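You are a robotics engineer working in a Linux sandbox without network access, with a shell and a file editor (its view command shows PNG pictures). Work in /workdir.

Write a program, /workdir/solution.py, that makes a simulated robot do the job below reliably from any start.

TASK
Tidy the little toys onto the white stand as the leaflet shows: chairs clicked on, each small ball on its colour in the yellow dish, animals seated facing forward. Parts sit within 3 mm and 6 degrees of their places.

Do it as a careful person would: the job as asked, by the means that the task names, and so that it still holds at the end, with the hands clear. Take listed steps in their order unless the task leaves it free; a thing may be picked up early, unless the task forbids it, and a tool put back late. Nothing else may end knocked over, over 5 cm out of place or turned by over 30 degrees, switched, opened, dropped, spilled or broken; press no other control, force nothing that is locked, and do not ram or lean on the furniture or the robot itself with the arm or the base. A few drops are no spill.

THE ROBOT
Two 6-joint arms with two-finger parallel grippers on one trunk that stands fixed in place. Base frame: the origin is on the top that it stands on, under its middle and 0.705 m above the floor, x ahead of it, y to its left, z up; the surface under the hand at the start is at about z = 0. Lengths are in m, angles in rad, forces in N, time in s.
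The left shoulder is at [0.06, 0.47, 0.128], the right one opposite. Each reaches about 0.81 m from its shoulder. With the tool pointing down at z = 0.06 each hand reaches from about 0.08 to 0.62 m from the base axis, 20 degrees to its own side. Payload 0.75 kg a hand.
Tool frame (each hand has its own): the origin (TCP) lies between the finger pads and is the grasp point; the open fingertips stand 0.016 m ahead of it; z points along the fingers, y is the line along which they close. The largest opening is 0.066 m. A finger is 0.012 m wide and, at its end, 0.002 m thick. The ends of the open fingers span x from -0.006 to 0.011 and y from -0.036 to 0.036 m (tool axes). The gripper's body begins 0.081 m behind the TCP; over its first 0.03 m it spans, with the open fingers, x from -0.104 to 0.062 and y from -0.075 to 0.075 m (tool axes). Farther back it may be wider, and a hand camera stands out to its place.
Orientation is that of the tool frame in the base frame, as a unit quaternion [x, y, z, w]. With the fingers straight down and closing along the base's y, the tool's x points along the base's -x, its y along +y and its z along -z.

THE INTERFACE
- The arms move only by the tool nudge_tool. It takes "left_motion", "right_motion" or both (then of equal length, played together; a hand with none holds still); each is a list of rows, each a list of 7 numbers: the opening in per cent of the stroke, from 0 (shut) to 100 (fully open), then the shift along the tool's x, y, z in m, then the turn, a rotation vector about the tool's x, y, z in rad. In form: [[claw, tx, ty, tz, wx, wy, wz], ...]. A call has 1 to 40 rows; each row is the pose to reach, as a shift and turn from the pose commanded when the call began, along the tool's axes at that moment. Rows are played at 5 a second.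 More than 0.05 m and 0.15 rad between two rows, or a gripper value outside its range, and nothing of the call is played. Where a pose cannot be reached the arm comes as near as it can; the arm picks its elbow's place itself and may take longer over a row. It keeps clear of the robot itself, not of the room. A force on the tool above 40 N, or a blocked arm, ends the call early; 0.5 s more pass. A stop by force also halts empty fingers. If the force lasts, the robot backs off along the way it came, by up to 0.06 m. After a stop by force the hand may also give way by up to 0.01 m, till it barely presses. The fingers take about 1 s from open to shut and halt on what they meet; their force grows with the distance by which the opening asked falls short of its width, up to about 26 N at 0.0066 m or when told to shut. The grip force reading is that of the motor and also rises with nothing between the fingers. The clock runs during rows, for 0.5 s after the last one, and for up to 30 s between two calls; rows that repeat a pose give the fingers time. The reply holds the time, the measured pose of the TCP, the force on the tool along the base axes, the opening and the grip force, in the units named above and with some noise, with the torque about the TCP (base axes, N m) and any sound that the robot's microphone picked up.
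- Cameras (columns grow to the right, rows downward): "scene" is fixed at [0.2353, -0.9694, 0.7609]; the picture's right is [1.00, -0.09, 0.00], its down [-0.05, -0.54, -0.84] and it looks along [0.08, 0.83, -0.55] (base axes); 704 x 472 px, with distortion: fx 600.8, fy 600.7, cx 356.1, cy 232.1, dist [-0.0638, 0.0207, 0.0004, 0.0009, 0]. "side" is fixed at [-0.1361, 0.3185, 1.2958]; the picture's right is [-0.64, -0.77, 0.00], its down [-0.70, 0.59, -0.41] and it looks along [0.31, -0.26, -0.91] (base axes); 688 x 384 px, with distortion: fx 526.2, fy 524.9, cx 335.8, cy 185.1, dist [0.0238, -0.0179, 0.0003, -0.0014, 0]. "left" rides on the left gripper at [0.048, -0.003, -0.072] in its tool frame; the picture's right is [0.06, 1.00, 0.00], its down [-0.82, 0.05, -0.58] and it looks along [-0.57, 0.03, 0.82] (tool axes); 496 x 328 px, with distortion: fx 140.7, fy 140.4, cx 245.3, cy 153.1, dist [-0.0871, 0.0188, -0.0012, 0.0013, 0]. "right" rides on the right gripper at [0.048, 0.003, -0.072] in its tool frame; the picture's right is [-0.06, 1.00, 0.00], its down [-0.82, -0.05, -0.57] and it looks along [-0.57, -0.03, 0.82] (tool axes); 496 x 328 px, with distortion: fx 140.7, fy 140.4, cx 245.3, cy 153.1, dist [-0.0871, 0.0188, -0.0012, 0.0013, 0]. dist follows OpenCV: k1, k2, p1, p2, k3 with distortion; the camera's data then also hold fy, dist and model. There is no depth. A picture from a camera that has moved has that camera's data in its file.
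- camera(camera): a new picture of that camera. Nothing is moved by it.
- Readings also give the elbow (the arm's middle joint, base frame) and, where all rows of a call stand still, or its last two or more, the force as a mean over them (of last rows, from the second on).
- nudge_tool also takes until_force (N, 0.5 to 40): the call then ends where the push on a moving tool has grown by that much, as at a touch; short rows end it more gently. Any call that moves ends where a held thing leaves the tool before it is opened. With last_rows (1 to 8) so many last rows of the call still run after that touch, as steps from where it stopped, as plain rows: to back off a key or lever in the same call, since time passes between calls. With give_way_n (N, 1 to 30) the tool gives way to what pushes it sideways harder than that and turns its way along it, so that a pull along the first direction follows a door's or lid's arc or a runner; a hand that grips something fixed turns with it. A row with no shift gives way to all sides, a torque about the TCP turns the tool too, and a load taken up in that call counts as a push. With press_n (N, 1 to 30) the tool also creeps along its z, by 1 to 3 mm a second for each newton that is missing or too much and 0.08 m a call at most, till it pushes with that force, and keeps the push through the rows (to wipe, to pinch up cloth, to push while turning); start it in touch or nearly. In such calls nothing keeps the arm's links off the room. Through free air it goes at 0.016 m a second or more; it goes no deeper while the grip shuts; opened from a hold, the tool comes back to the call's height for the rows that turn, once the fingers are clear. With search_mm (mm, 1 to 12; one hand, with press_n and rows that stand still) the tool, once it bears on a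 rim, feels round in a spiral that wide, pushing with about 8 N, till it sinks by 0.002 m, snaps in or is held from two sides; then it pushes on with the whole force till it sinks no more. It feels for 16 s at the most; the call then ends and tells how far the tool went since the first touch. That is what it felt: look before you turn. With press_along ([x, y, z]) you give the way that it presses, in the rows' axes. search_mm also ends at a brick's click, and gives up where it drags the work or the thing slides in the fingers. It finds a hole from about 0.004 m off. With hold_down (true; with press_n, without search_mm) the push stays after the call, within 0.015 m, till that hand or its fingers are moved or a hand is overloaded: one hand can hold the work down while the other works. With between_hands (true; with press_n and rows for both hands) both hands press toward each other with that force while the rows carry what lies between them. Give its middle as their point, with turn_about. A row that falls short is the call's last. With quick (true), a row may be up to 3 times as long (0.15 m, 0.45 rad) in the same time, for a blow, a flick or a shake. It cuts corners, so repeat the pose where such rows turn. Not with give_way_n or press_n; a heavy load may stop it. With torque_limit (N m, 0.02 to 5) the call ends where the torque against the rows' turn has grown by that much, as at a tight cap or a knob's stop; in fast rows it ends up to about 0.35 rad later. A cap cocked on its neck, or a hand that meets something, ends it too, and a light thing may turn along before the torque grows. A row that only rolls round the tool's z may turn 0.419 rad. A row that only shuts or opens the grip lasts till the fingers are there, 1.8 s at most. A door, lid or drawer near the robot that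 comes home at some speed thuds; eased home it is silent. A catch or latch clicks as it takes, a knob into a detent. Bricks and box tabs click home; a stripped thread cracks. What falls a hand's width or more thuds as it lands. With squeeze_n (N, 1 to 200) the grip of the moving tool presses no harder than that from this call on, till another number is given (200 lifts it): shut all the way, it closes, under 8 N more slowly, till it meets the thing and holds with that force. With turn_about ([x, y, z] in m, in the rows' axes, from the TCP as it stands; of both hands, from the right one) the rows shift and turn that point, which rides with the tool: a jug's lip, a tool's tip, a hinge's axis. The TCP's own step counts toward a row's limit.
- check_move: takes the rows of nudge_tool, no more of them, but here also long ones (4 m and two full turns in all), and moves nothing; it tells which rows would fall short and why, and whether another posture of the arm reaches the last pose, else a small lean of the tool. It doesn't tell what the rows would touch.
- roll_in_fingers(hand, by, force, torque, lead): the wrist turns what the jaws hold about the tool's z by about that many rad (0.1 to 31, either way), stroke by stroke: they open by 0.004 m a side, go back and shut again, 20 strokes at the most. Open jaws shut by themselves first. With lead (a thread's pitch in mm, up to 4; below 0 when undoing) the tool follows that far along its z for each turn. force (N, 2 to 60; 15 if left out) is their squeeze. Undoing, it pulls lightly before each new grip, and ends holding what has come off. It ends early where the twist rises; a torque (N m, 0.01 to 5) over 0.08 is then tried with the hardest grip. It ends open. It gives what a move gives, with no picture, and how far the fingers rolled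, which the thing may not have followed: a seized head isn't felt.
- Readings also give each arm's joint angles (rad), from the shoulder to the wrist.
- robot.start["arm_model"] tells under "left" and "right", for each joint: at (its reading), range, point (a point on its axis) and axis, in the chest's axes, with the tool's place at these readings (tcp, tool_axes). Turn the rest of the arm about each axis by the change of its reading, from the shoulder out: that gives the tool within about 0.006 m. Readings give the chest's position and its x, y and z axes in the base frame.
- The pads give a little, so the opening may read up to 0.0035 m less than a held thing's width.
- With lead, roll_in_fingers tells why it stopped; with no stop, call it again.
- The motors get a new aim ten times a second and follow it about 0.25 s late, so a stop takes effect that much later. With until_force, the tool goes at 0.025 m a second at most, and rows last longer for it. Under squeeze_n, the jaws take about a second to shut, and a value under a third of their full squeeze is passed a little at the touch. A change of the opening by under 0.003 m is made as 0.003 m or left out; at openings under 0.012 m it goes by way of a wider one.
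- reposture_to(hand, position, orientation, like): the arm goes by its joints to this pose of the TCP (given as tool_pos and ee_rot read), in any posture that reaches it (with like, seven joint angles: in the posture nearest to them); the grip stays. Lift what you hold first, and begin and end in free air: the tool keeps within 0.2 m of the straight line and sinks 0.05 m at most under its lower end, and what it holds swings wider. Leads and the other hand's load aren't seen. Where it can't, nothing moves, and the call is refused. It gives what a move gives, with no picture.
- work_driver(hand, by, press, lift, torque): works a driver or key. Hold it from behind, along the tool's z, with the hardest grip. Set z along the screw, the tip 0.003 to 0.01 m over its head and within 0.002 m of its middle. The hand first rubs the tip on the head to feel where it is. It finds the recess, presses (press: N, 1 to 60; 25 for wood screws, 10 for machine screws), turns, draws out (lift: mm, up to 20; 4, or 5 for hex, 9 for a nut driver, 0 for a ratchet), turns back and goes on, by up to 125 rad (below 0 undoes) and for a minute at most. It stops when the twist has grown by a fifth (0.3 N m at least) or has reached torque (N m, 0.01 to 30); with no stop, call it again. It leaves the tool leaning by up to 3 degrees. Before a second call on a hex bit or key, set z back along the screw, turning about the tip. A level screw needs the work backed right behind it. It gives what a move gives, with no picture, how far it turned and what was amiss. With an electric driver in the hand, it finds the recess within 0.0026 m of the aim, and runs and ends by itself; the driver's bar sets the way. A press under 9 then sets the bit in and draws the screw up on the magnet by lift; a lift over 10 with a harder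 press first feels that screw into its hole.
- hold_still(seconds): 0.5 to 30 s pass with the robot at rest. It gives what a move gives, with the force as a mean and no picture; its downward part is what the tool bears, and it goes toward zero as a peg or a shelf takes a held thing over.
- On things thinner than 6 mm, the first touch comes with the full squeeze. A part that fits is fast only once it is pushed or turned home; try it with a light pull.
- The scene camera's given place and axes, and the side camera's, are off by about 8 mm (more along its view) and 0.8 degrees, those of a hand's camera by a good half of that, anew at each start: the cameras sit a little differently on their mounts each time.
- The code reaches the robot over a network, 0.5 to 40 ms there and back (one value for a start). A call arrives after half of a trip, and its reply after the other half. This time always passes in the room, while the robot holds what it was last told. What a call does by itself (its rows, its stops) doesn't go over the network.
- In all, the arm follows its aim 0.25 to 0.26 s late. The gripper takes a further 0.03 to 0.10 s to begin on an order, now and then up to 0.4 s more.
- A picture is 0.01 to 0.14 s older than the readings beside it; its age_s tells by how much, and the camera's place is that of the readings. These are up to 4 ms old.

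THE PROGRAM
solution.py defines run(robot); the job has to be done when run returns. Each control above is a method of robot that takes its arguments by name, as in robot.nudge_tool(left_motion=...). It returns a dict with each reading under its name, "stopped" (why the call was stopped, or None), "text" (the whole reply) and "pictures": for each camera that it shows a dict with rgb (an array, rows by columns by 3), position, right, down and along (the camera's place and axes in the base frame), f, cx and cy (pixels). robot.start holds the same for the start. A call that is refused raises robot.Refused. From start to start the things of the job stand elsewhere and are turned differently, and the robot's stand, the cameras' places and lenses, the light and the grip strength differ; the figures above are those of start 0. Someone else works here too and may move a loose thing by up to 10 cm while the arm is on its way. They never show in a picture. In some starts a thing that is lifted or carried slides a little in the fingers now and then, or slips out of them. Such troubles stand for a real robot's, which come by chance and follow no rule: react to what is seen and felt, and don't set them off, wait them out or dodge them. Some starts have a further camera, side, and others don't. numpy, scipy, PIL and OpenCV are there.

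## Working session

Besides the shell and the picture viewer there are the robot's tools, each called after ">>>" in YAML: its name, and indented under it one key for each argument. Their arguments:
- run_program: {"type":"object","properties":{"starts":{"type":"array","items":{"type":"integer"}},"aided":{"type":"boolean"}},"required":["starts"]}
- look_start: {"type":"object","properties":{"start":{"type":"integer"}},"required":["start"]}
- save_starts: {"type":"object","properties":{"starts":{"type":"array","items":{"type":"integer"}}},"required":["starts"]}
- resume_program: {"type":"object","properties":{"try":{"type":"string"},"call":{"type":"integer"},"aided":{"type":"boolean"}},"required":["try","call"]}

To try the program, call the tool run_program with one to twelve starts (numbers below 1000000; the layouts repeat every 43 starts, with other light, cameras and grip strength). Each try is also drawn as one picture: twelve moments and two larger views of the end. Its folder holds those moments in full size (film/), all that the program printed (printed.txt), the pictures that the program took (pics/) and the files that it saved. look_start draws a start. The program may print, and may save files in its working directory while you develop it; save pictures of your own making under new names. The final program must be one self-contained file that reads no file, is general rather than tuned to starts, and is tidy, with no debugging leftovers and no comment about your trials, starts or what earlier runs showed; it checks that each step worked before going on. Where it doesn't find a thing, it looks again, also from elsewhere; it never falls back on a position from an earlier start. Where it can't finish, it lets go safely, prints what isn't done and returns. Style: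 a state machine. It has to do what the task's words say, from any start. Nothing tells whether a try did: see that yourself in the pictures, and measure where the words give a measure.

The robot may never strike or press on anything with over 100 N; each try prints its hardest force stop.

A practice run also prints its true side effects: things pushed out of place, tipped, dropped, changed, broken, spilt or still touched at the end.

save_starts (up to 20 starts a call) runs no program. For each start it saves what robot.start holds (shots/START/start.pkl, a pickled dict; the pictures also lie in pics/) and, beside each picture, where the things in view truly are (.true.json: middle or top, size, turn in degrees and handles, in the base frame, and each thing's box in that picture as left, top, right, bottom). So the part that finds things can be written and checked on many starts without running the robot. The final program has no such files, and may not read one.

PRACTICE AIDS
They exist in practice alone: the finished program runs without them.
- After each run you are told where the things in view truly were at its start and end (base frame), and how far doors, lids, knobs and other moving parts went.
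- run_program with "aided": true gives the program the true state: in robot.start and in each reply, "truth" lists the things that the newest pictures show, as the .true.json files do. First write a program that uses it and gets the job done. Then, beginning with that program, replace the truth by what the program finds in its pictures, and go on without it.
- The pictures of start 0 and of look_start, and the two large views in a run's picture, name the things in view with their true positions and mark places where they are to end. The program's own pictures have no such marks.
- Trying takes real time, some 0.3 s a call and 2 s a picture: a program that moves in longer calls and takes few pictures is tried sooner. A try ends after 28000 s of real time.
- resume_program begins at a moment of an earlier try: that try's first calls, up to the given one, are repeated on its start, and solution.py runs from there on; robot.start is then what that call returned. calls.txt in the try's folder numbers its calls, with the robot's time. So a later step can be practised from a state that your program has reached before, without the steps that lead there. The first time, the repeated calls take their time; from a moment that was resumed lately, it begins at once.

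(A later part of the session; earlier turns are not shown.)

```bash
cd /workdir && ls && wc -l src/*.py dev/*.py && cat src/j_job.py
```

```text
a1.py
a2.py
a3.py
build.py
dev
leaf.py
m_animal.py
m_arm.py
m_chair.py
m_dish.py
m_fing.py
m_fing2.py
m_leaf.py
m_stand.py
mont.py
pics
runs
shots
solution.py
src
src_old
src_v14
start0
t.py
tab.py
up.py
v
    96 src/a_geometry.py
   151 src/b_shape.py
   126 src/c_models.py
   222 src/d_vision.py
   130 src/d_zsearch.py
   166 src/e_arm.py
    91 src/f_hand.py
    77 src/g_terrain.py
   104 src/h_parts.py
   428 src/j_job.py
    60 dev/ba.py
    44 dev/base.py
    71 dev/base2.py
    57 dev/calib.py
     5 dev/cls.py
    18 dev/data.py
    27 dev/e1.py
    56 dev/e2.py
    39 dev/e3.py
    52 dev/e4.py
    17 dev/e5.py
    36 dev/e6.py
    34 dev/e7.py
    29 dev/kin.py
     3 dev/lib.py
    75 dev/models.py
    40 dev/off.py
    20 dev/plot.py
    24 dev/rec.py
    89 dev/wrap.py
  2387 total


# ---------------------------------------------------------------- the job

JOINT_WEIGHTS = np.array([3, 3, 3, 1.5, 1.5, 0.5])
LANES = {"left": [0.1, 0.33], "right": [-0.15]}
ROUGHLY, RESTING, IN_HAND = spread(20, 15, 6, 10), spread(10, 3, 0.5, 15), spread(4, 4, 5, 8)
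SEATED, FIXED = spread(5, 0.4, 0.5, 10), spread(1, 1, 0.2, 0.6)
SURE, LIKELY = 0.52, 0.42  # scores from which on a fit is believed: anywhere, and where the thing is expected
TRIES, STOPS = 14, 25      # for each part, and in all


def is_near(frame, reference, shift, angle):
    step = offset(frame, reference)
    return norm(step[:3]) < shift * MM and norm(step[3:]) < angle * DEG


class Job:
    """A state machine: each state is a method that returns the next one."""

    def __init__(self, robot):
        self.robot = robot
        self.hands = [Hand(robot, side) for side in ("left", "right")]
        self.stand, self.parts = Stand(), leaflet_parts()
        self.ground, self.smooth = unexplored_ground(), None
        self.hand = self.part = None  # the hand at work and the part in question
        self.grip = None              # the tool's pose in that part's frame
        self.source = None            # where the part was picked up
        self.stopover = None          # where it is to be set down, if not on its seat
        self.surveys = self.stops = self.misses = 0

    def run(self):
        state = self.survey
        while state and self.stops < 2 * STOPS:
            try:
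                state = state()
            except (Stopped, self.robot.Refused):
                self.stops, state = self.stops + 1, self.recover
        missing = [part.name for part in self.parts if not part.seated]
        print("Not in place: " + ", ".join(missing) if missing else "All toys are in place.")

    # -------- what is where

    def things(self, *without):
        return [(thing.shape, thing.frame) for thing in (self.stand, *self.parts)
                if thing.frame is not None and thing not in without]

    def terrain(self, *without):
        return Terrain(self.ground, self.things(*without, *[hand.load for hand in self.hands]))

    def place_stand(self, frame):
        for part in self.parts:
            if part.seated:
                part.frame = frame @ inverse(self.stand.frame) @ part.frame
        self.stand.frame = frame

    def seat(self, part):
        return self.stand.frame @ part.seat

    def target(self, height=0.0):
        """The tool's pose that puts its load at the height over where it is to go."""
        goal = self.seat(self.part) if self.stopover is None else self.stopover
        return shifted(goal @ inverse(self.hand.held), UP * height)

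    def is_held(self):
        return self.hand.gap > 0.5 * self.part.gap

    def is_on_peg(self):
        return self.part.peg and is_near(self.hand.tool @ self.hand.held, self.seat(self.part), 7, 15)

    # -------- moving and looking

    def travel(self, goal):
        hand = self.hand
        hand.follow(hand.paced(route(hand, goal, self.terrain(), hand.balls()), 0.03 if hand.load is None else 0.015))

    def lift(self, height):
        hand = self.hand
        goal = hand.tool_at(hand.joints_for(shifted(hand.tool, UP * height), 0.3))
        hand.go(goal, 0.01 if hand.load is None else 0.005)

    def park(self, hand):
        self.hand, rest = hand, pose(hand.chain.shoulder * (1, 0.9, 0) + (0.17, 0, 0.25), DOWN)
        if not is_near(hand.tool, rest, 60, 180):
            self.travel(rest)

    def use(self, hand):
        for other in self.hands:
            if other is not hand:
                self.park(other)
        self.hand = hand

    def look_at(self, point, ranges, leans, earlier=None):
        """A view of the point: one unlike the earlier ones, or without those one with the hand square."""
        hand = self.hand
        frames = hand.viewpoints(point, ranges, leans)
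        joints = hand.joints_for(frames)
        if earlier is None:
            cost = norm(turn_of(frames[:, :3, :3] @ DOWN), axis=1)
        else:
            unlike = [norm((joints - view.joints) * JOINT_WEIGHTS, axis=1) for view in earlier]
            cost = 0.3 * norm((joints - hand.joints) * JOINT_WEIGHTS, axis=1) - np.min(unlike or [0], 0)
        free = (hand.chain.room(joints) > 0.08) & (self.terrain().clearance(frames, hand.balls()) > 22 * MM)
        if free.any():
            self.travel(frames[free][cost[free].argmin()])
        return hand.look()

    def look_around(self, point, ranges=(0.22, 0.26)):
        """Three views of the point, by the nearest free hand."""
        free = [hand for hand in self.hands if hand.load is None]
        self.use(min(free, key=lambda hand: norm(hand.chain.shoulder - point)))
        views = []
        for _ in range(3):
            views.append(self.look_at(point, ranges, (0, 18, 35), views))
        return views

    def sweep(self, hand):
        """Views of the table along lanes that run away from the robot."""
        self.use(hand)
        return [self.look_at(np.array([x, y, 0.02]), [0.29], (0, 10, 20, 30))
                for number, y in enumerate(LANES[hand.side]) for x in (0.44, 0.29, 0.14)[::(-1) ** number]]

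    def sight(self, calibration, view):
        """Calibrates with the stand, if the view shows it."""
        reaches, fit = (12, 8, 5, 3, 2), None
        view.hand.placed(view)
        if calibration.sightings[view.hand]:
            fit = Fit([view], self.stand.shape, calibration.stand, ROUGHLY, (), reaches)
        if fit is None or fit.support < 0.7:
            fit = likeliest(upright_fits(self.stand, [view], [], ROUGHLY, reaches))
        if fit and fit.support > 0.7 and fit.count > 120:
            calibration.add(view, fit)
            calibration.solve()

    def leads(self, part):
        """Places to look for the part: where it was last, then wherever a sweep shows its colour."""
        if part.frame is not None:
            yield apply(part.frame, part.patch) * (1, 1, 0) + 25 * MM * UP
        views = [view for hand in self.hands for view in self.sweep(hand)]
        places = patches_of(part, views, self.things(), 8, ANY_HEIGHT)
        yield from sorted(places, key=self.is_cluttered)[:3]

    def is_cluttered(self, place):
        """Whether something unknown stood at the place when the table was surveyed."""
        return self.ground[FINE.cells(place)] > 20 * MM

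    def sees_load(self, view):
        """Measures the part between the fingers anew, if the view shows it there."""
        hand, part = self.hand, self.part
        fit = best_fit(part, [view], self.things(part), view.tool @ hand.held, IN_HAND, (10, 6, 4, 2.5, 2))
        if fit.score > LIKELY:
            hand.held, part.frame = inverse(view.tool) @ fit.frame, fit.frame
        return fit.score > LIKELY

    def sees_stand(self, views):
        """Measures the stand anew, if it is still where it was."""
        fit = Fit(views, self.stand.shape, self.stand.frame, FIXED, self.things(self.stand), (5, 4, 2.5, 2))
        if fit.support > 0.55:
            self.place_stand(fit.frame)
        return fit.support > 0.55

    def locate_stand(self, views):
        """Finds the stand, with all that is on it, anywhere in the views."""
        seated = [part for part in self.parts if part.seated]
        fit = likeliest(upright_fits(Stand(seated), views, self.things(self.stand, *seated), RESTING), LIKELY)
        if fit:
            self.place_stand(fit.frame)
            self.sees_stand(views)

    def sits_right(self, part, views, play):
        """Whether the views show the part on its seat, within the play (mm); they also tell its pose."""
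        fit = best_fit(part, views, self.things(part), self.seat(part), SEATED)
        if fit.score > LIKELY:
            part.frame = fit.frame
        return fit.score > LIKELY and is_near(fit.frame, self.seat(part), play, 1.9 * play)

    # -------- planning

    def costs(self, terrain, frames):
        """The awkwardness of each grip, for each hand, on the part at these poses."""
        tools = frames[..., None, :, :] @ self.part.grips
        return np.array([awkwardness(hand, tools, terrain, self.part) for hand in self.hands])

    def stopovers(self, terrain):
        """Upright poses on smooth, free table, as near to both arms as may be."""
        part = self.part
        room = cv2.distanceTransform((self.smooth & (terrain.heights < 6 * MM)).astype(np.uint8), cv2.DIST_L2, 5) * FINE.pitch
        far = np.max([norm(FINE.xy - hand.chain.shoulder[:2], axis=-1) for hand in self.hands], 0)
        cost = far - terrain.layers[5].clip(0, 0.09) + 9 * np.maximum(part.width + 8 * MM - room, 0)
        spots = []
        for _ in range(3):
            spots.append(FINE.xy[np.unravel_index(cost.argmin(), FINE.shape)])
            cost[norm(FINE.xy - spots[-1], axis=-1) < 50 * MM] += 1
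        return np.array([pose((*spot, part.resting - 3 * MM), yaw=yaw) for spot in spots for yaw in part.yaws[::2]])

    # -------- states

    def survey(self):
        """Calibrates both arms on the stand, and finds the parts and whatever else stands about."""
        self.surveys += 1
        if self.surveys > 4:
            return self.finish
        calibration, views = Calibration(self.hands), []
        for hand in self.hands:
            along, around = self.sweep(hand), []
            for view in along:
                if calibration.stand is None or view.shows(calibration.stand[:3, 3]):
                    self.sight(calibration, view)
            while calibration.stand is not None and len(around) < 5:
                around.append(self.look_at(apply(calibration.stand, STAND_TOP * MM * UP), (0.26, 0.3), (0, 18, 35), around))
                self.sight(calibration, around[-1])
            views += along + around
        if not calibration.is_sound():
            return self.survey
        views = [view.hand.placed(view) for view in views]
        self.stand.frame = calibration.stand
        for part in sorted(self.parts, key=lambda part: -part.width):
            fit = likeliest(upright_fits(part, views, self.things(), RESTING), SURE)
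            part.frame = fit and fit.frame
        self.ground, self.smooth = explored_ground(views, self.things())
        return self.choose

    def choose(self):
        """Turns to the first part of the leaflet that isn't seated."""
        for part in self.parts if self.stops < STOPS else ():
            if not part.seated and part.tries < TRIES and (part.base is None or part.base.seated):
                self.part, part.tries = part, part.tries + 1
                return self.find if part.frame is None else self.plan
        return self.review

    def find(self):
        """Looks for a part that isn't where it was thought to be, however it lies now."""
        part = self.part
        for place in self.leads(part):
            views, part.frame = self.look_around(place), None
            if part.base and self.sees_stand(views) and self.sits_right(part, views, 2.4):
                part.seated = True
                return self.choose
            part.frame = None
            fits = upright_fits(part, views, self.things(), RESTING) + tumbled_fits(part, views, self.things())
            for fit in fits:
                fit.score -= 0.12 * self.is_cluttered(apply(fit.frame, part.patch)) + 0.04 * (tilt_of(fit.frame) > 3 * DEG)
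            if fit := likeliest(fits, LIKELY + 0.05):
                part.frame = fit.frame
                if self.is_cluttered(apply(fit.frame, part.patch)):
                    self.ground[norm(FINE.xy - apply(fit.frame, part.patch)[:2], axis=-1) < part.reach] = 5 * MM
                return self.choose
        part.tries += 4
        return self.choose

    def find_stand(self):
        """Looks for the stand with the free hand, while the other one keeps its load."""
        carrier, self.misses = self.hand, self.misses + 1
        self.lift(40 * MM)
        self.locate_stand(self.look_around(self.stand.frame[:3, 3], (0.3, 0.34)))
        self.use(carrier)
        return self.carry

    def plan(self):
        """Chooses the hand and the grip, and a stopover on the table if one grip won't do."""
        part, terrain = self.part, self.terrain(self.part)
        loose = (lambda cost: cost.min(-1, keepdims=True)) if isinstance(part, Ball) else (lambda cost: cost)
        taking, putting = self.costs(terrain, part.frame) + part.grip_costs, loose(self.costs(terrain, self.seat(part)))
        cost, self.stopover = taking + putting, None
        if cost.min() > 2.3:
            stopovers = self.stopovers(terrain)
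            between = loose(self.costs(terrain, stopovers))
            onward = (between + putting[:, None]).min((0, 2))
            both = taking[:, None] + between + onward[:, None]
            if both.min() < cost.min():
                choice = both.min((0, 2)).argmin()
                cost, self.stopover = both[:, choice], stopovers[choice]
        if not np.isfinite(cost.min()):
            part.tries += 3
            return self.find
        hand, grip = np.unravel_index(cost.argmin(), cost.shape)
        self.grip = part.grips[grip]
        self.use(self.hands[hand])
        return self.approach

    def approach(self):
        """Lowers the open hand around the part, which it watches on the way."""
        hand, part = self.hand, self.part
        hand.opening, planned = part.opening, part.frame
        self.travel(shifted(planned @ self.grip, UP * part.rise))
        for share in (0.6, 0.0, None):
            fit = best_fit(part, [hand.look()], self.things(part), part.frame, RESTING)
            if fit.score > LIKELY:
                part.frame = fit.frame
            if fit.score <= LIKELY or not is_near(fit.frame, planned, 10, 12):
                self.lift(part.rise)
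                return self.choose if fit.score > SURE else self.find
            if share is not None:
                hand.go(shifted(part.frame @ self.grip, UP * share * part.rise), 0.008)
        hand.settle(shifted(part.frame @ self.grip, -UP * part.sink), 1.2 * MM, 1 * MM, 3)
        return self.grasp

    def grasp(self):
        """Closes the fingers and lifts, unless the part is a chair that is on its peg already."""
        hand, part = self.hand, self.part
        hand.load, hand.held, hand.heard = part, inverse(hand.tool) @ part.frame, ""
        hand.held[1, 3] -= apply(hand.held, part.pinch)[1]
        self.source, self.misses = part.frame, 0
        hand.grip(0)
        if abs(hand.gap - part.gap) > 9 * MM:
            return self.let_go
        if not (isinstance(part, Chair) and self.is_on_peg()):
            self.lift(part.rise)
        return self.carry

    def carry(self):
        """Makes sure of the hold, and brings the part over where it is to go."""
        hand, part = self.hand, self.part
        if not self.is_held():
            return self.let_go
        if isinstance(part, Chair) and self.is_on_peg():
            self.stopover = None
            return self.press if self.misses < 3 else self.release
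        seen, terrain = self.sees_load(hand.look()), self.terrain()
        if isinstance(part, Ball):
            grip = part.grips[self.costs(terrain, self.target() @ hand.held)[self.hands.index(hand)].argmin()]
            hand.held = pose(hand.held[:3, 3], grip[:3, :3].T)
        fit_to_go = np.isfinite(awkwardness(hand, self.target(), terrain, part, 0))
        if not fit_to_go or (self.stopover is None and (not seen or self.misses > 3 or self.stops > STOPS)):
            spots = self.stopovers(terrain)
            cost = awkwardness(hand, spots @ inverse(hand.held), terrain, part)
            self.stopover = spots[cost.argmin()] if np.isfinite(cost.min()) else self.source
        self.travel(self.target(part.rise))
        return self.lower

    def lower(self):
        """Lines the part up with its place in ever smaller steps, watching both."""
        hand, part = self.hand, self.part
        if self.stopover is not None:
            self.sees_load(hand.look())
            hand.go(self.target(10 * MM), 0.008)
            hand.push(self.target(-3 * MM))
            return self.release
        for height in part.peg + np.array([5, 2] if part.peg else [7, 2.5, 0.4]) * MM:
            view, planned = hand.look(), self.target()
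            if not self.is_held():
                return self.let_go
            if not self.sees_load(view) or not is_near(self.target(), planned, 20, 15):
                return self.retry
            if not self.sees_stand([view]):
                return self.find_stand
            if self.target(height)[2, 3] < hand.tool[2, 3] - 5 * MM:
                hand.go(self.target(height), 0.008)
            hand.settle(self.target(height), 0.6 * MM, 0.8 * MM)
        return self.press if part.peg else self.release

    def press(self):
        """Pushes the part down its peg; a chair ever harder, till it is heard to snap on."""
        hand, part = self.hand, self.part
        hand.push(self.target(-4 * MM))
        if not self.is_on_peg():
            return self.retry
        if isinstance(part, Chair):
            for depth in np.arange(9, 55, 5) * MM:
                if "snap" in hand.heard or hand.force[2] > 30:
                    break
                hand.push(self.target(-depth))
            part.seated = "snap" in hand.heard or is_near(hand.tool, self.target(), 3, 6)
        return self.release

    def retry(self):
        """Rises to line the part up anew."""
        self.misses += 1
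        self.lift(15 * MM)
        return self.carry

    def release(self):
        """Opens the fingers, rises and checks how the part sits."""
        hand, part = self.hand, self.part
        hand.grip(0, 2)
        part.frame, hand.load = hand.tool @ hand.held, None
        hand.grip(part.opening)
        self.lift(part.rise)
        if self.stopover is None:
            views = [hand.look()]
            self.sees_stand(views)
            right = self.sits_right(part, views, 2.0)
            part.seated = part.seated if isinstance(part, Chair) else right
        return self.choose

    def let_go(self):
        """Gives up a hold that has failed."""
        hand, part = self.hand, self.part
        part.frame, hand.load = hand.tool @ hand.held, None
        hand.grip(part.opening)
        self.lift(50 * MM)
        return self.find

    def recover(self):
        """Goes on after a move was stopped."""
        self.hand.restart()
        if self.smooth is None:
            self.lift(30 * MM)
            return self.survey
        if self.hand.load and self.hand.load.seated:
            return self.release
        for hand in self.hands:
            if hand.load:
                self.use(hand)
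                self.misses += 1
                return self.carry
        self.lift(40 * MM)
        return self.choose

    def review(self):
        """Looks over the parts that lie loose on their seats."""
        views = self.look_around(apply(self.stand.frame, 50 * MM * UP))
        if not self.sees_stand(views):
            self.locate_stand(views)
        loose = [part for part in self.parts if part.seated and not part.peg]
        amiss = [part for part in loose if not self.sits_right(part, views, 2.5)]
        for part in amiss:
            part.seated = False
        return self.choose if amiss else self.finish

    def finish(self):
        """Takes the hands away."""
        for hand in self.hands:
            self.park(hand)


def run(robot):
    Job(robot).run()
```

```bash
cd /workdir && cat src/f_hand.py src/e_arm.py
```

```text
DOWN = np.diag([-1.0, 1.0, -1.0])


def hand_balls(opening):
    """Balls (centre and radius, in the tool's frame) that cover the hand."""
    tips = np.array([(8.6, 0, 16.5), (8.6, 2, 16.5), (-1.4, 0, 16.5), (-1.4, 2, 16.5)])
    roots = np.array([(26, 4, -44), (24, 27, -39), (-28, 7, -56), (-28, 25, -56)])
    finger = np.linspace(tips, roots, 7).reshape(-1, 3) + (0, opening / MM / 2, 0)
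    body = [(0, y, -111, 30) for y in (-45, -15, 15, 45)] + [(48, 0, -86, 18), (45, 0, -112, 20), (-45, 0, -120, 25),
                                                           (-80, 0, -116, 28), (0, 0, -150, 42), (0, 0, -200, 45)]
    return np.vstack([np.c_[np.vstack([finger, finger * (1, -1, 1)]), np.zeros(2 * len(finger))], body]) * MM


class Hand(Arm):
    """An arm with the camera on its gripper."""

    def __init__(self, robot, side):
        super().__init__(robot, side)
        self.load = self.held = None  # the part in the fingers, and its pose in the tool's frame
        view, fingers = View(robot.start["pictures"][side]), finger_shape(self.gap)
        self.stated = view.frame = inverse(self.reading) @ view.frame
        fits = [Fit([view], fingers, pose(9 * MM * (np.array(shift) - 1)), spread(5, 5, 0.3, 0.3),
                    reaches=(14, 10, 6, 4, 2.5, 2), expected=np.eye(4)) for shift in np.ndindex(3, 3, 3)]
        self.mount = inverse(max(fits, key=lambda fit: fit.count).frame) @ self.stated

    def balls(self):
        if self.load is None:
            return hand_balls(self.opening)
        points = apply(self.held, self.load.points)
        return np.vstack([hand_balls(self.gap), np.c_[points, np.zeros(len(points))]])

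    def view_of(self, reply):
        view = View(reply["pictures"][self.side])
        view.hand, view.joints = self, self.chain.backward(view.frame @ inverse(self.stated))
        view.riders.append((finger_shape(self.gap), inverse(self.mount)))
        return self.placed(view)

    def placed(self, view):
        view.tool = self.tool_at(view.joints)
        view.frame = view.tool @ self.mount
        return view

    def look(self):
        view = self.view_of(self.robot.camera(camera=self.side))
        if self.load is not None:
            self.load.frame = view.tool @ self.held
        return view

    def viewpoints(self, point, ranges, leans):
        """Tool poses, all around, from which the camera sees the point clear of the fingers."""
        bearing, lean, yaw, far = [values.ravel() for values in np.meshgrid(
            np.arange(12) * 30 * DEG, np.multiply(leans, DEG), np.arange(12) * 30 * DEG, ranges)]
        rotation = about(2, bearing) @ about(1, lean) @ about(2, yaw - bearing) @ DOWN
        return pose(point, rotation) @ pose(-self.mount[:3, 3] - far[:, None] * unit(UP - 0.12 * AHEAD))


class Calibration:
    """Estimates the errors of both arms, with the stand's place, from sightings of the stand."""

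    DEVIATIONS = np.r_[np.array([0.5, 0.5, 0.5, 5, 5, 5]) * DEG, deviations(3, 3, 0.2, 0.6), deviations(1.2, 1.2, 0.3, 0.1)]

    def __init__(self, hands):
        self.hands, self.sightings = hands, {hand: [] for hand in hands}
        self.stand, self.misses = None, np.zeros(0)

    def add(self, view, fit):
        doubt = 0.3 * np.linalg.inv(fit.information + spread(30, 30, 10, 10)) + np.diag(deviations(0.15, 0.15, 0.07, 0.07) ** 2)
        self.sightings[view.hand].append((view.joints, inverse(view.tool) @ fit.frame, np.linalg.inv(np.linalg.cholesky(doubt))))
        if self.stand is None:
            self.stand = pose(fit.frame[:3, 3] * (1, 1, 0), yaw=yaw_of(fit.frame))
            self.unknowns = np.r_[np.zeros(36), self.stand[:2, 3] / MM, yaw_of(fit.frame) / DEG]

    def is_sound(self):
        """Whether both hands have seen the stand often enough, and always at the same place."""
        return min(map(len, self.sightings.values())) >= 4 and np.percentile(norm(self.misses, axis=1), 85) < 15

    def _residuals(self, unknowns):
        self.stand, misses = pose((*unknowns[36:38] * MM, 0), yaw=unknowns[38] * DEG), []
        for hand, errors in zip(self.hands, unknowns[:36].reshape(2, 18)):
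            hand.correct(errors * self.DEVIATIONS)
            if self.sightings[hand]:
                joints, seen, weights = map(np.array, zip(*self.sightings[hand]))
                misses.append((weights @ offset(hand.tool_at(joints) @ seen, self.stand)[..., None])[..., 0])
        self.misses = np.vstack(misses)
        return np.r_[self.misses.ravel(), unknowns[:36]]

    def solve(self):
        self.unknowns = least_squares(self._residuals, self.unknowns, loss="soft_l1", f_scale=2, max_nfev=40).x
        self._residuals(self.unknowns)


# ---------------------------------------------------------------- arms

class Chain:
    """Kinematics of an arm. Joints: heading, shoulder, elbow, forearm roll, wrist pitch, wrist roll."""

    def __init__(self, start, side):
        model = start["arm_model"][side]
        _, shoulder, _, elbow, _, wrist, _ = np.array(model["point"])
        self.shoulder = shoulder + start["chest position"]
        self.upper, self.fore, self.hand = norm(elbow - shoulder), norm(wrist - elbow), norm(model["tcp"] - wrist)
        ahead = np.cross(model["axis"][1], UP)
        self.crook = np.arctan2((elbow - shoulder) @ ahead, (elbow - shoulder)[2]) - model["at"][1]
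        self.low, self.high = np.array(model["range"])[[0, 1, 3, 4, 5, 6]].T

    def forward(self, joints):
        heading, shoulder, elbow, forearm, pitch, roll = np.moveaxis(joints, -1, 0)
        upper = about(2, heading) @ about(1, shoulder + self.crook)
        fore = about(2, heading) @ about(1, shoulder + elbow)
        tool = fore @ about(2, forearm) @ about(1, pitch) @ about(2, roll)
        return pose(self.shoulder + self.upper * upper[..., 2] + self.fore * fore[..., 2] + self.hand * tool[..., 2], tool)

    def backward(self, frames, least_bend=0.0):
        """The joints for tool poses; the elbow keeps its least bend for those out of reach."""
        wrist = frames[..., :3, 3] - self.hand * frames[..., :3, 2] - self.shoulder
        heading, far = np.arctan2(wrist[..., 1], wrist[..., 0]), norm(wrist, axis=-1)
        bend = np.arccos(np.clip((far ** 2 - self.upper ** 2 - self.fore ** 2) / (2 * self.upper * self.fore), -1, 1))
        bend = np.maximum(bend, least_bend)
        upper = np.arccos(wrist[..., 2] / far) - np.arctan2(self.fore * np.sin(bend),
                                                            self.upper + self.fore * np.cos(bend))
        rest = np.swapaxes(about(2, heading) @ about(1, upper + bend), -1, -2) @ frames[..., :3, :3]
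        return np.stack([heading, upper - self.crook, bend + self.crook, np.arctan2(rest[..., 1, 2], rest[..., 0, 2]),
                         np.arccos(np.clip(rest[..., 2, 2], -1, 1)), np.arctan2(rest[..., 2, 1], -rest[..., 2, 0])], -1)

    def slopes(self, joints):
        """How each joint shifts and turns the tool."""
        frames = self.forward(joints + np.vstack([np.zeros(6), 1e-5 * np.eye(6)]))
        return offset(frames[1:], frames[0]).T / 1e-5

    def room(self, joints):
        """The least angle by which the joints stay inside their working ranges, and the elbow over the table."""
        low = np.maximum(self.low, [-np.pi, -np.pi, self.crook + 0.3, -1.5, 0.3, -np.pi])
        high = np.minimum(self.high, [np.pi, np.pi, np.pi, 1.5, np.pi, np.pi])
        outward = np.sin(joints[..., 1] + self.crook) * np.sin(joints[..., 0]) * np.sign(self.shoulder[1])
        return np.minimum(np.minimum(joints - low, high - joints).min(-1), 2 * (0.33 - outward))


class Stopped(Exception):
    """A move ended early."""


class Arm:
    """An arm with its calibration, moved so that its joints' friction is made up for."""

    FRICTION = np.array([2.5, 20.0, 6.5, 2.0, 4.0, 3.5]) * 1e-3
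    STROKE = 66 * MM

    def __init__(self, robot, side):
        self.robot, self.side, self.chain = robot, side, Chain(robot.start, side)
        self.bias = np.zeros(6)
        self.correct(np.zeros(18))
        self.opening, self.heard = self.STROKE, ""
        self.read(robot.start)
        self.command = self.reading

    def correct(self, errors):
        """Takes on errors of the joints' readings, of the arm's foot and of the tool's place on the wrist."""
        self.offsets = errors[:6]
        self.base, self.trim = moved(np.eye(4), errors[6:].reshape(2, 6))

    def read(self, reply):
        self.reply, self.gap = reply, reply[self.side + "_finger_gap"]
        self.heard += str(reply.get("heard", ""))
        self.force = np.array(reply[self.side + "_ft_force"])
        self.reading = pose(reply[self.side + "_tool_pos"], Rotation.from_quat(reply[self.side + "_ee_rot"]).as_matrix())
        self.joints = self.chain.backward(self.reading)

    @property
    def tool(self):
        return self.tool_at(self.joints)

    def tool_at(self, joints):
        return self.base @ self.chain.forward(joints + self.offsets) @ self.trim

    def joints_for(self, frames, least_bend=0.0):
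        return wrap(self.chain.backward(inverse(self.base) @ frames @ inverse(self.trim), least_bend) - self.offsets)

    def send(self, commands):
        """Plays joint commands as rows of tool poses, in as many rows and calls as their limits ask for."""
        frames = [self.command]
        for frame in self.chain.forward(np.array(commands)):
            last, step = frames[-1], offset(frame, frames[-1])
            count = int(max(norm(step[:3]) / 0.048, norm(step[3:]) / 0.145)) + 1
            frames += [moved(last, step * (index + 1) / count) for index in range(count)]
        frames = np.array(frames[1:])
        claw = float(np.clip(100 * self.opening / self.STROKE, 0, 100))
        while len(frames):
            rows = []
            for step in inverse(self.command) @ frames[:40]:
                if norm(turn_of(step)) > 2.8 or abs(turn_of(step)[:2]).max() > 1.4:
                    break
                rows.append([claw, *map(float, step[:3, 3]), *map(float, turn_of(step))])
            self.read(self.robot.nudge_tool(**{self.side + "_motion": rows}))
            self.command, frames = frames[len(rows) - 1], frames[len(rows):]
            if self.reply["stopped"]:
                self.command = self.reading
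                raise Stopped(self.reply["stopped"])

    def follow(self, path, gain=0.8):
        """Moves through a list of joint angles, then takes the strain off the joints."""
        sense, turning, commands = np.zeros(6), self.joints, []
        for joints in path:
            sense = np.where(abs(joints - turning) > 0.7e-3, np.sign(joints - turning), sense)
            turning = np.where((joints - turning) * sense > 0, joints, turning)
            commands.append(joints + self.bias + sense * self.FRICTION)
        self.send(commands + [commands[-1]] * 2 + [path[-1] + self.bias])
        self.bias = np.clip(self.bias + gain * abs(sense) * (path[-1] - self.joints), -0.03, 0.03)

    def paced(self, path, pace=0.03):
        """The path in even rows, easing in and out."""
        steps = offset(self.tool_at(path[1:]), self.tool_at(path[:-1]))
        rows = np.r_[0, np.cumsum(np.maximum(norm(steps[:, :3], axis=1) / pace, norm(steps[:, 3:], axis=1) / 0.105) + 1e-9)]
        count = int(1.3 * rows[-1]) + 1
        share = np.arange(1, count + 1) / count
        share -= 0.25 * np.sin(2 * np.pi * share) / (2 * np.pi)
        return np.array([np.interp(share * rows[-1], rows, joint) for joint in path.T]).T

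    def go(self, target, pace=0.03):
        """Moves along the straight line to a tool pose nearby."""
        line = moved(self.tool, np.linspace(0, 1, 9)[:, None] * offset(target, self.tool))
        self.follow(self.paced(self.joints_for(line), pace))

    def settle(self, target, level=0.5 * MM, height=1.0 * MM, tries=8):
        """Brings the TCP onto the target; the last millimetres are left to the shoulder and the wrist."""
        for _ in range(tries):
            miss = offset(target, self.tool)
            if norm(miss[:2]) < level and abs(miss[2]) < height and norm(miss[3:5]) < 1.5 * DEG > 2 * abs(miss[5]):
                return True
            if norm(miss[:3]) > 5 * MM or norm(miss[3:5]) > 1.3 * DEG:
                self.go(target, 0.01)
                continue
            weight = np.array([1, 1, 0.6, 0.02, 0.02, 0.05])
            slopes = self.chain.slopes(self.joints + self.offsets)[:, [1, 3, 4, 5]]
            step = np.zeros(6)
            step[[1, 3, 4, 5]] = np.linalg.lstsq(slopes * weight[:, None], miss * weight, rcond=None)[0]
            self.follow([self.joints + step * (abs(step) > [0, 1.5e-3, 0, 1e-3, 1e-3, 6e-3])], 0.4)
        return False

    def push(self, target):
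        """Moves slowly to a pose that something may bar; the height still left."""
        self.follow(self.paced(self.joints_for(np.array([self.tool, target])), 0.003), 0)
        return (self.tool - target)[2, 3]

    def grip(self, opening, rows=7):
        """Stops pushing where the tool is, and moves the fingers."""
        self.opening = opening
        self.send([self.joints + self.bias] * rows)

    def restart(self):
        """Makes the commanded pose known again after a stop."""
        reply = self.reply
        place = {"position": reply[self.side + "_tool_pos"], "orientation": reply[self.side + "_ee_rot"]}
        self.command, self.bias = self.reading, np.zeros(6)
        with contextlib.suppress(self.robot.Refused):
            self.read(self.robot.reposture_to(hand=self.side, like=reply[self.side + "_joint angles"], **place))
```

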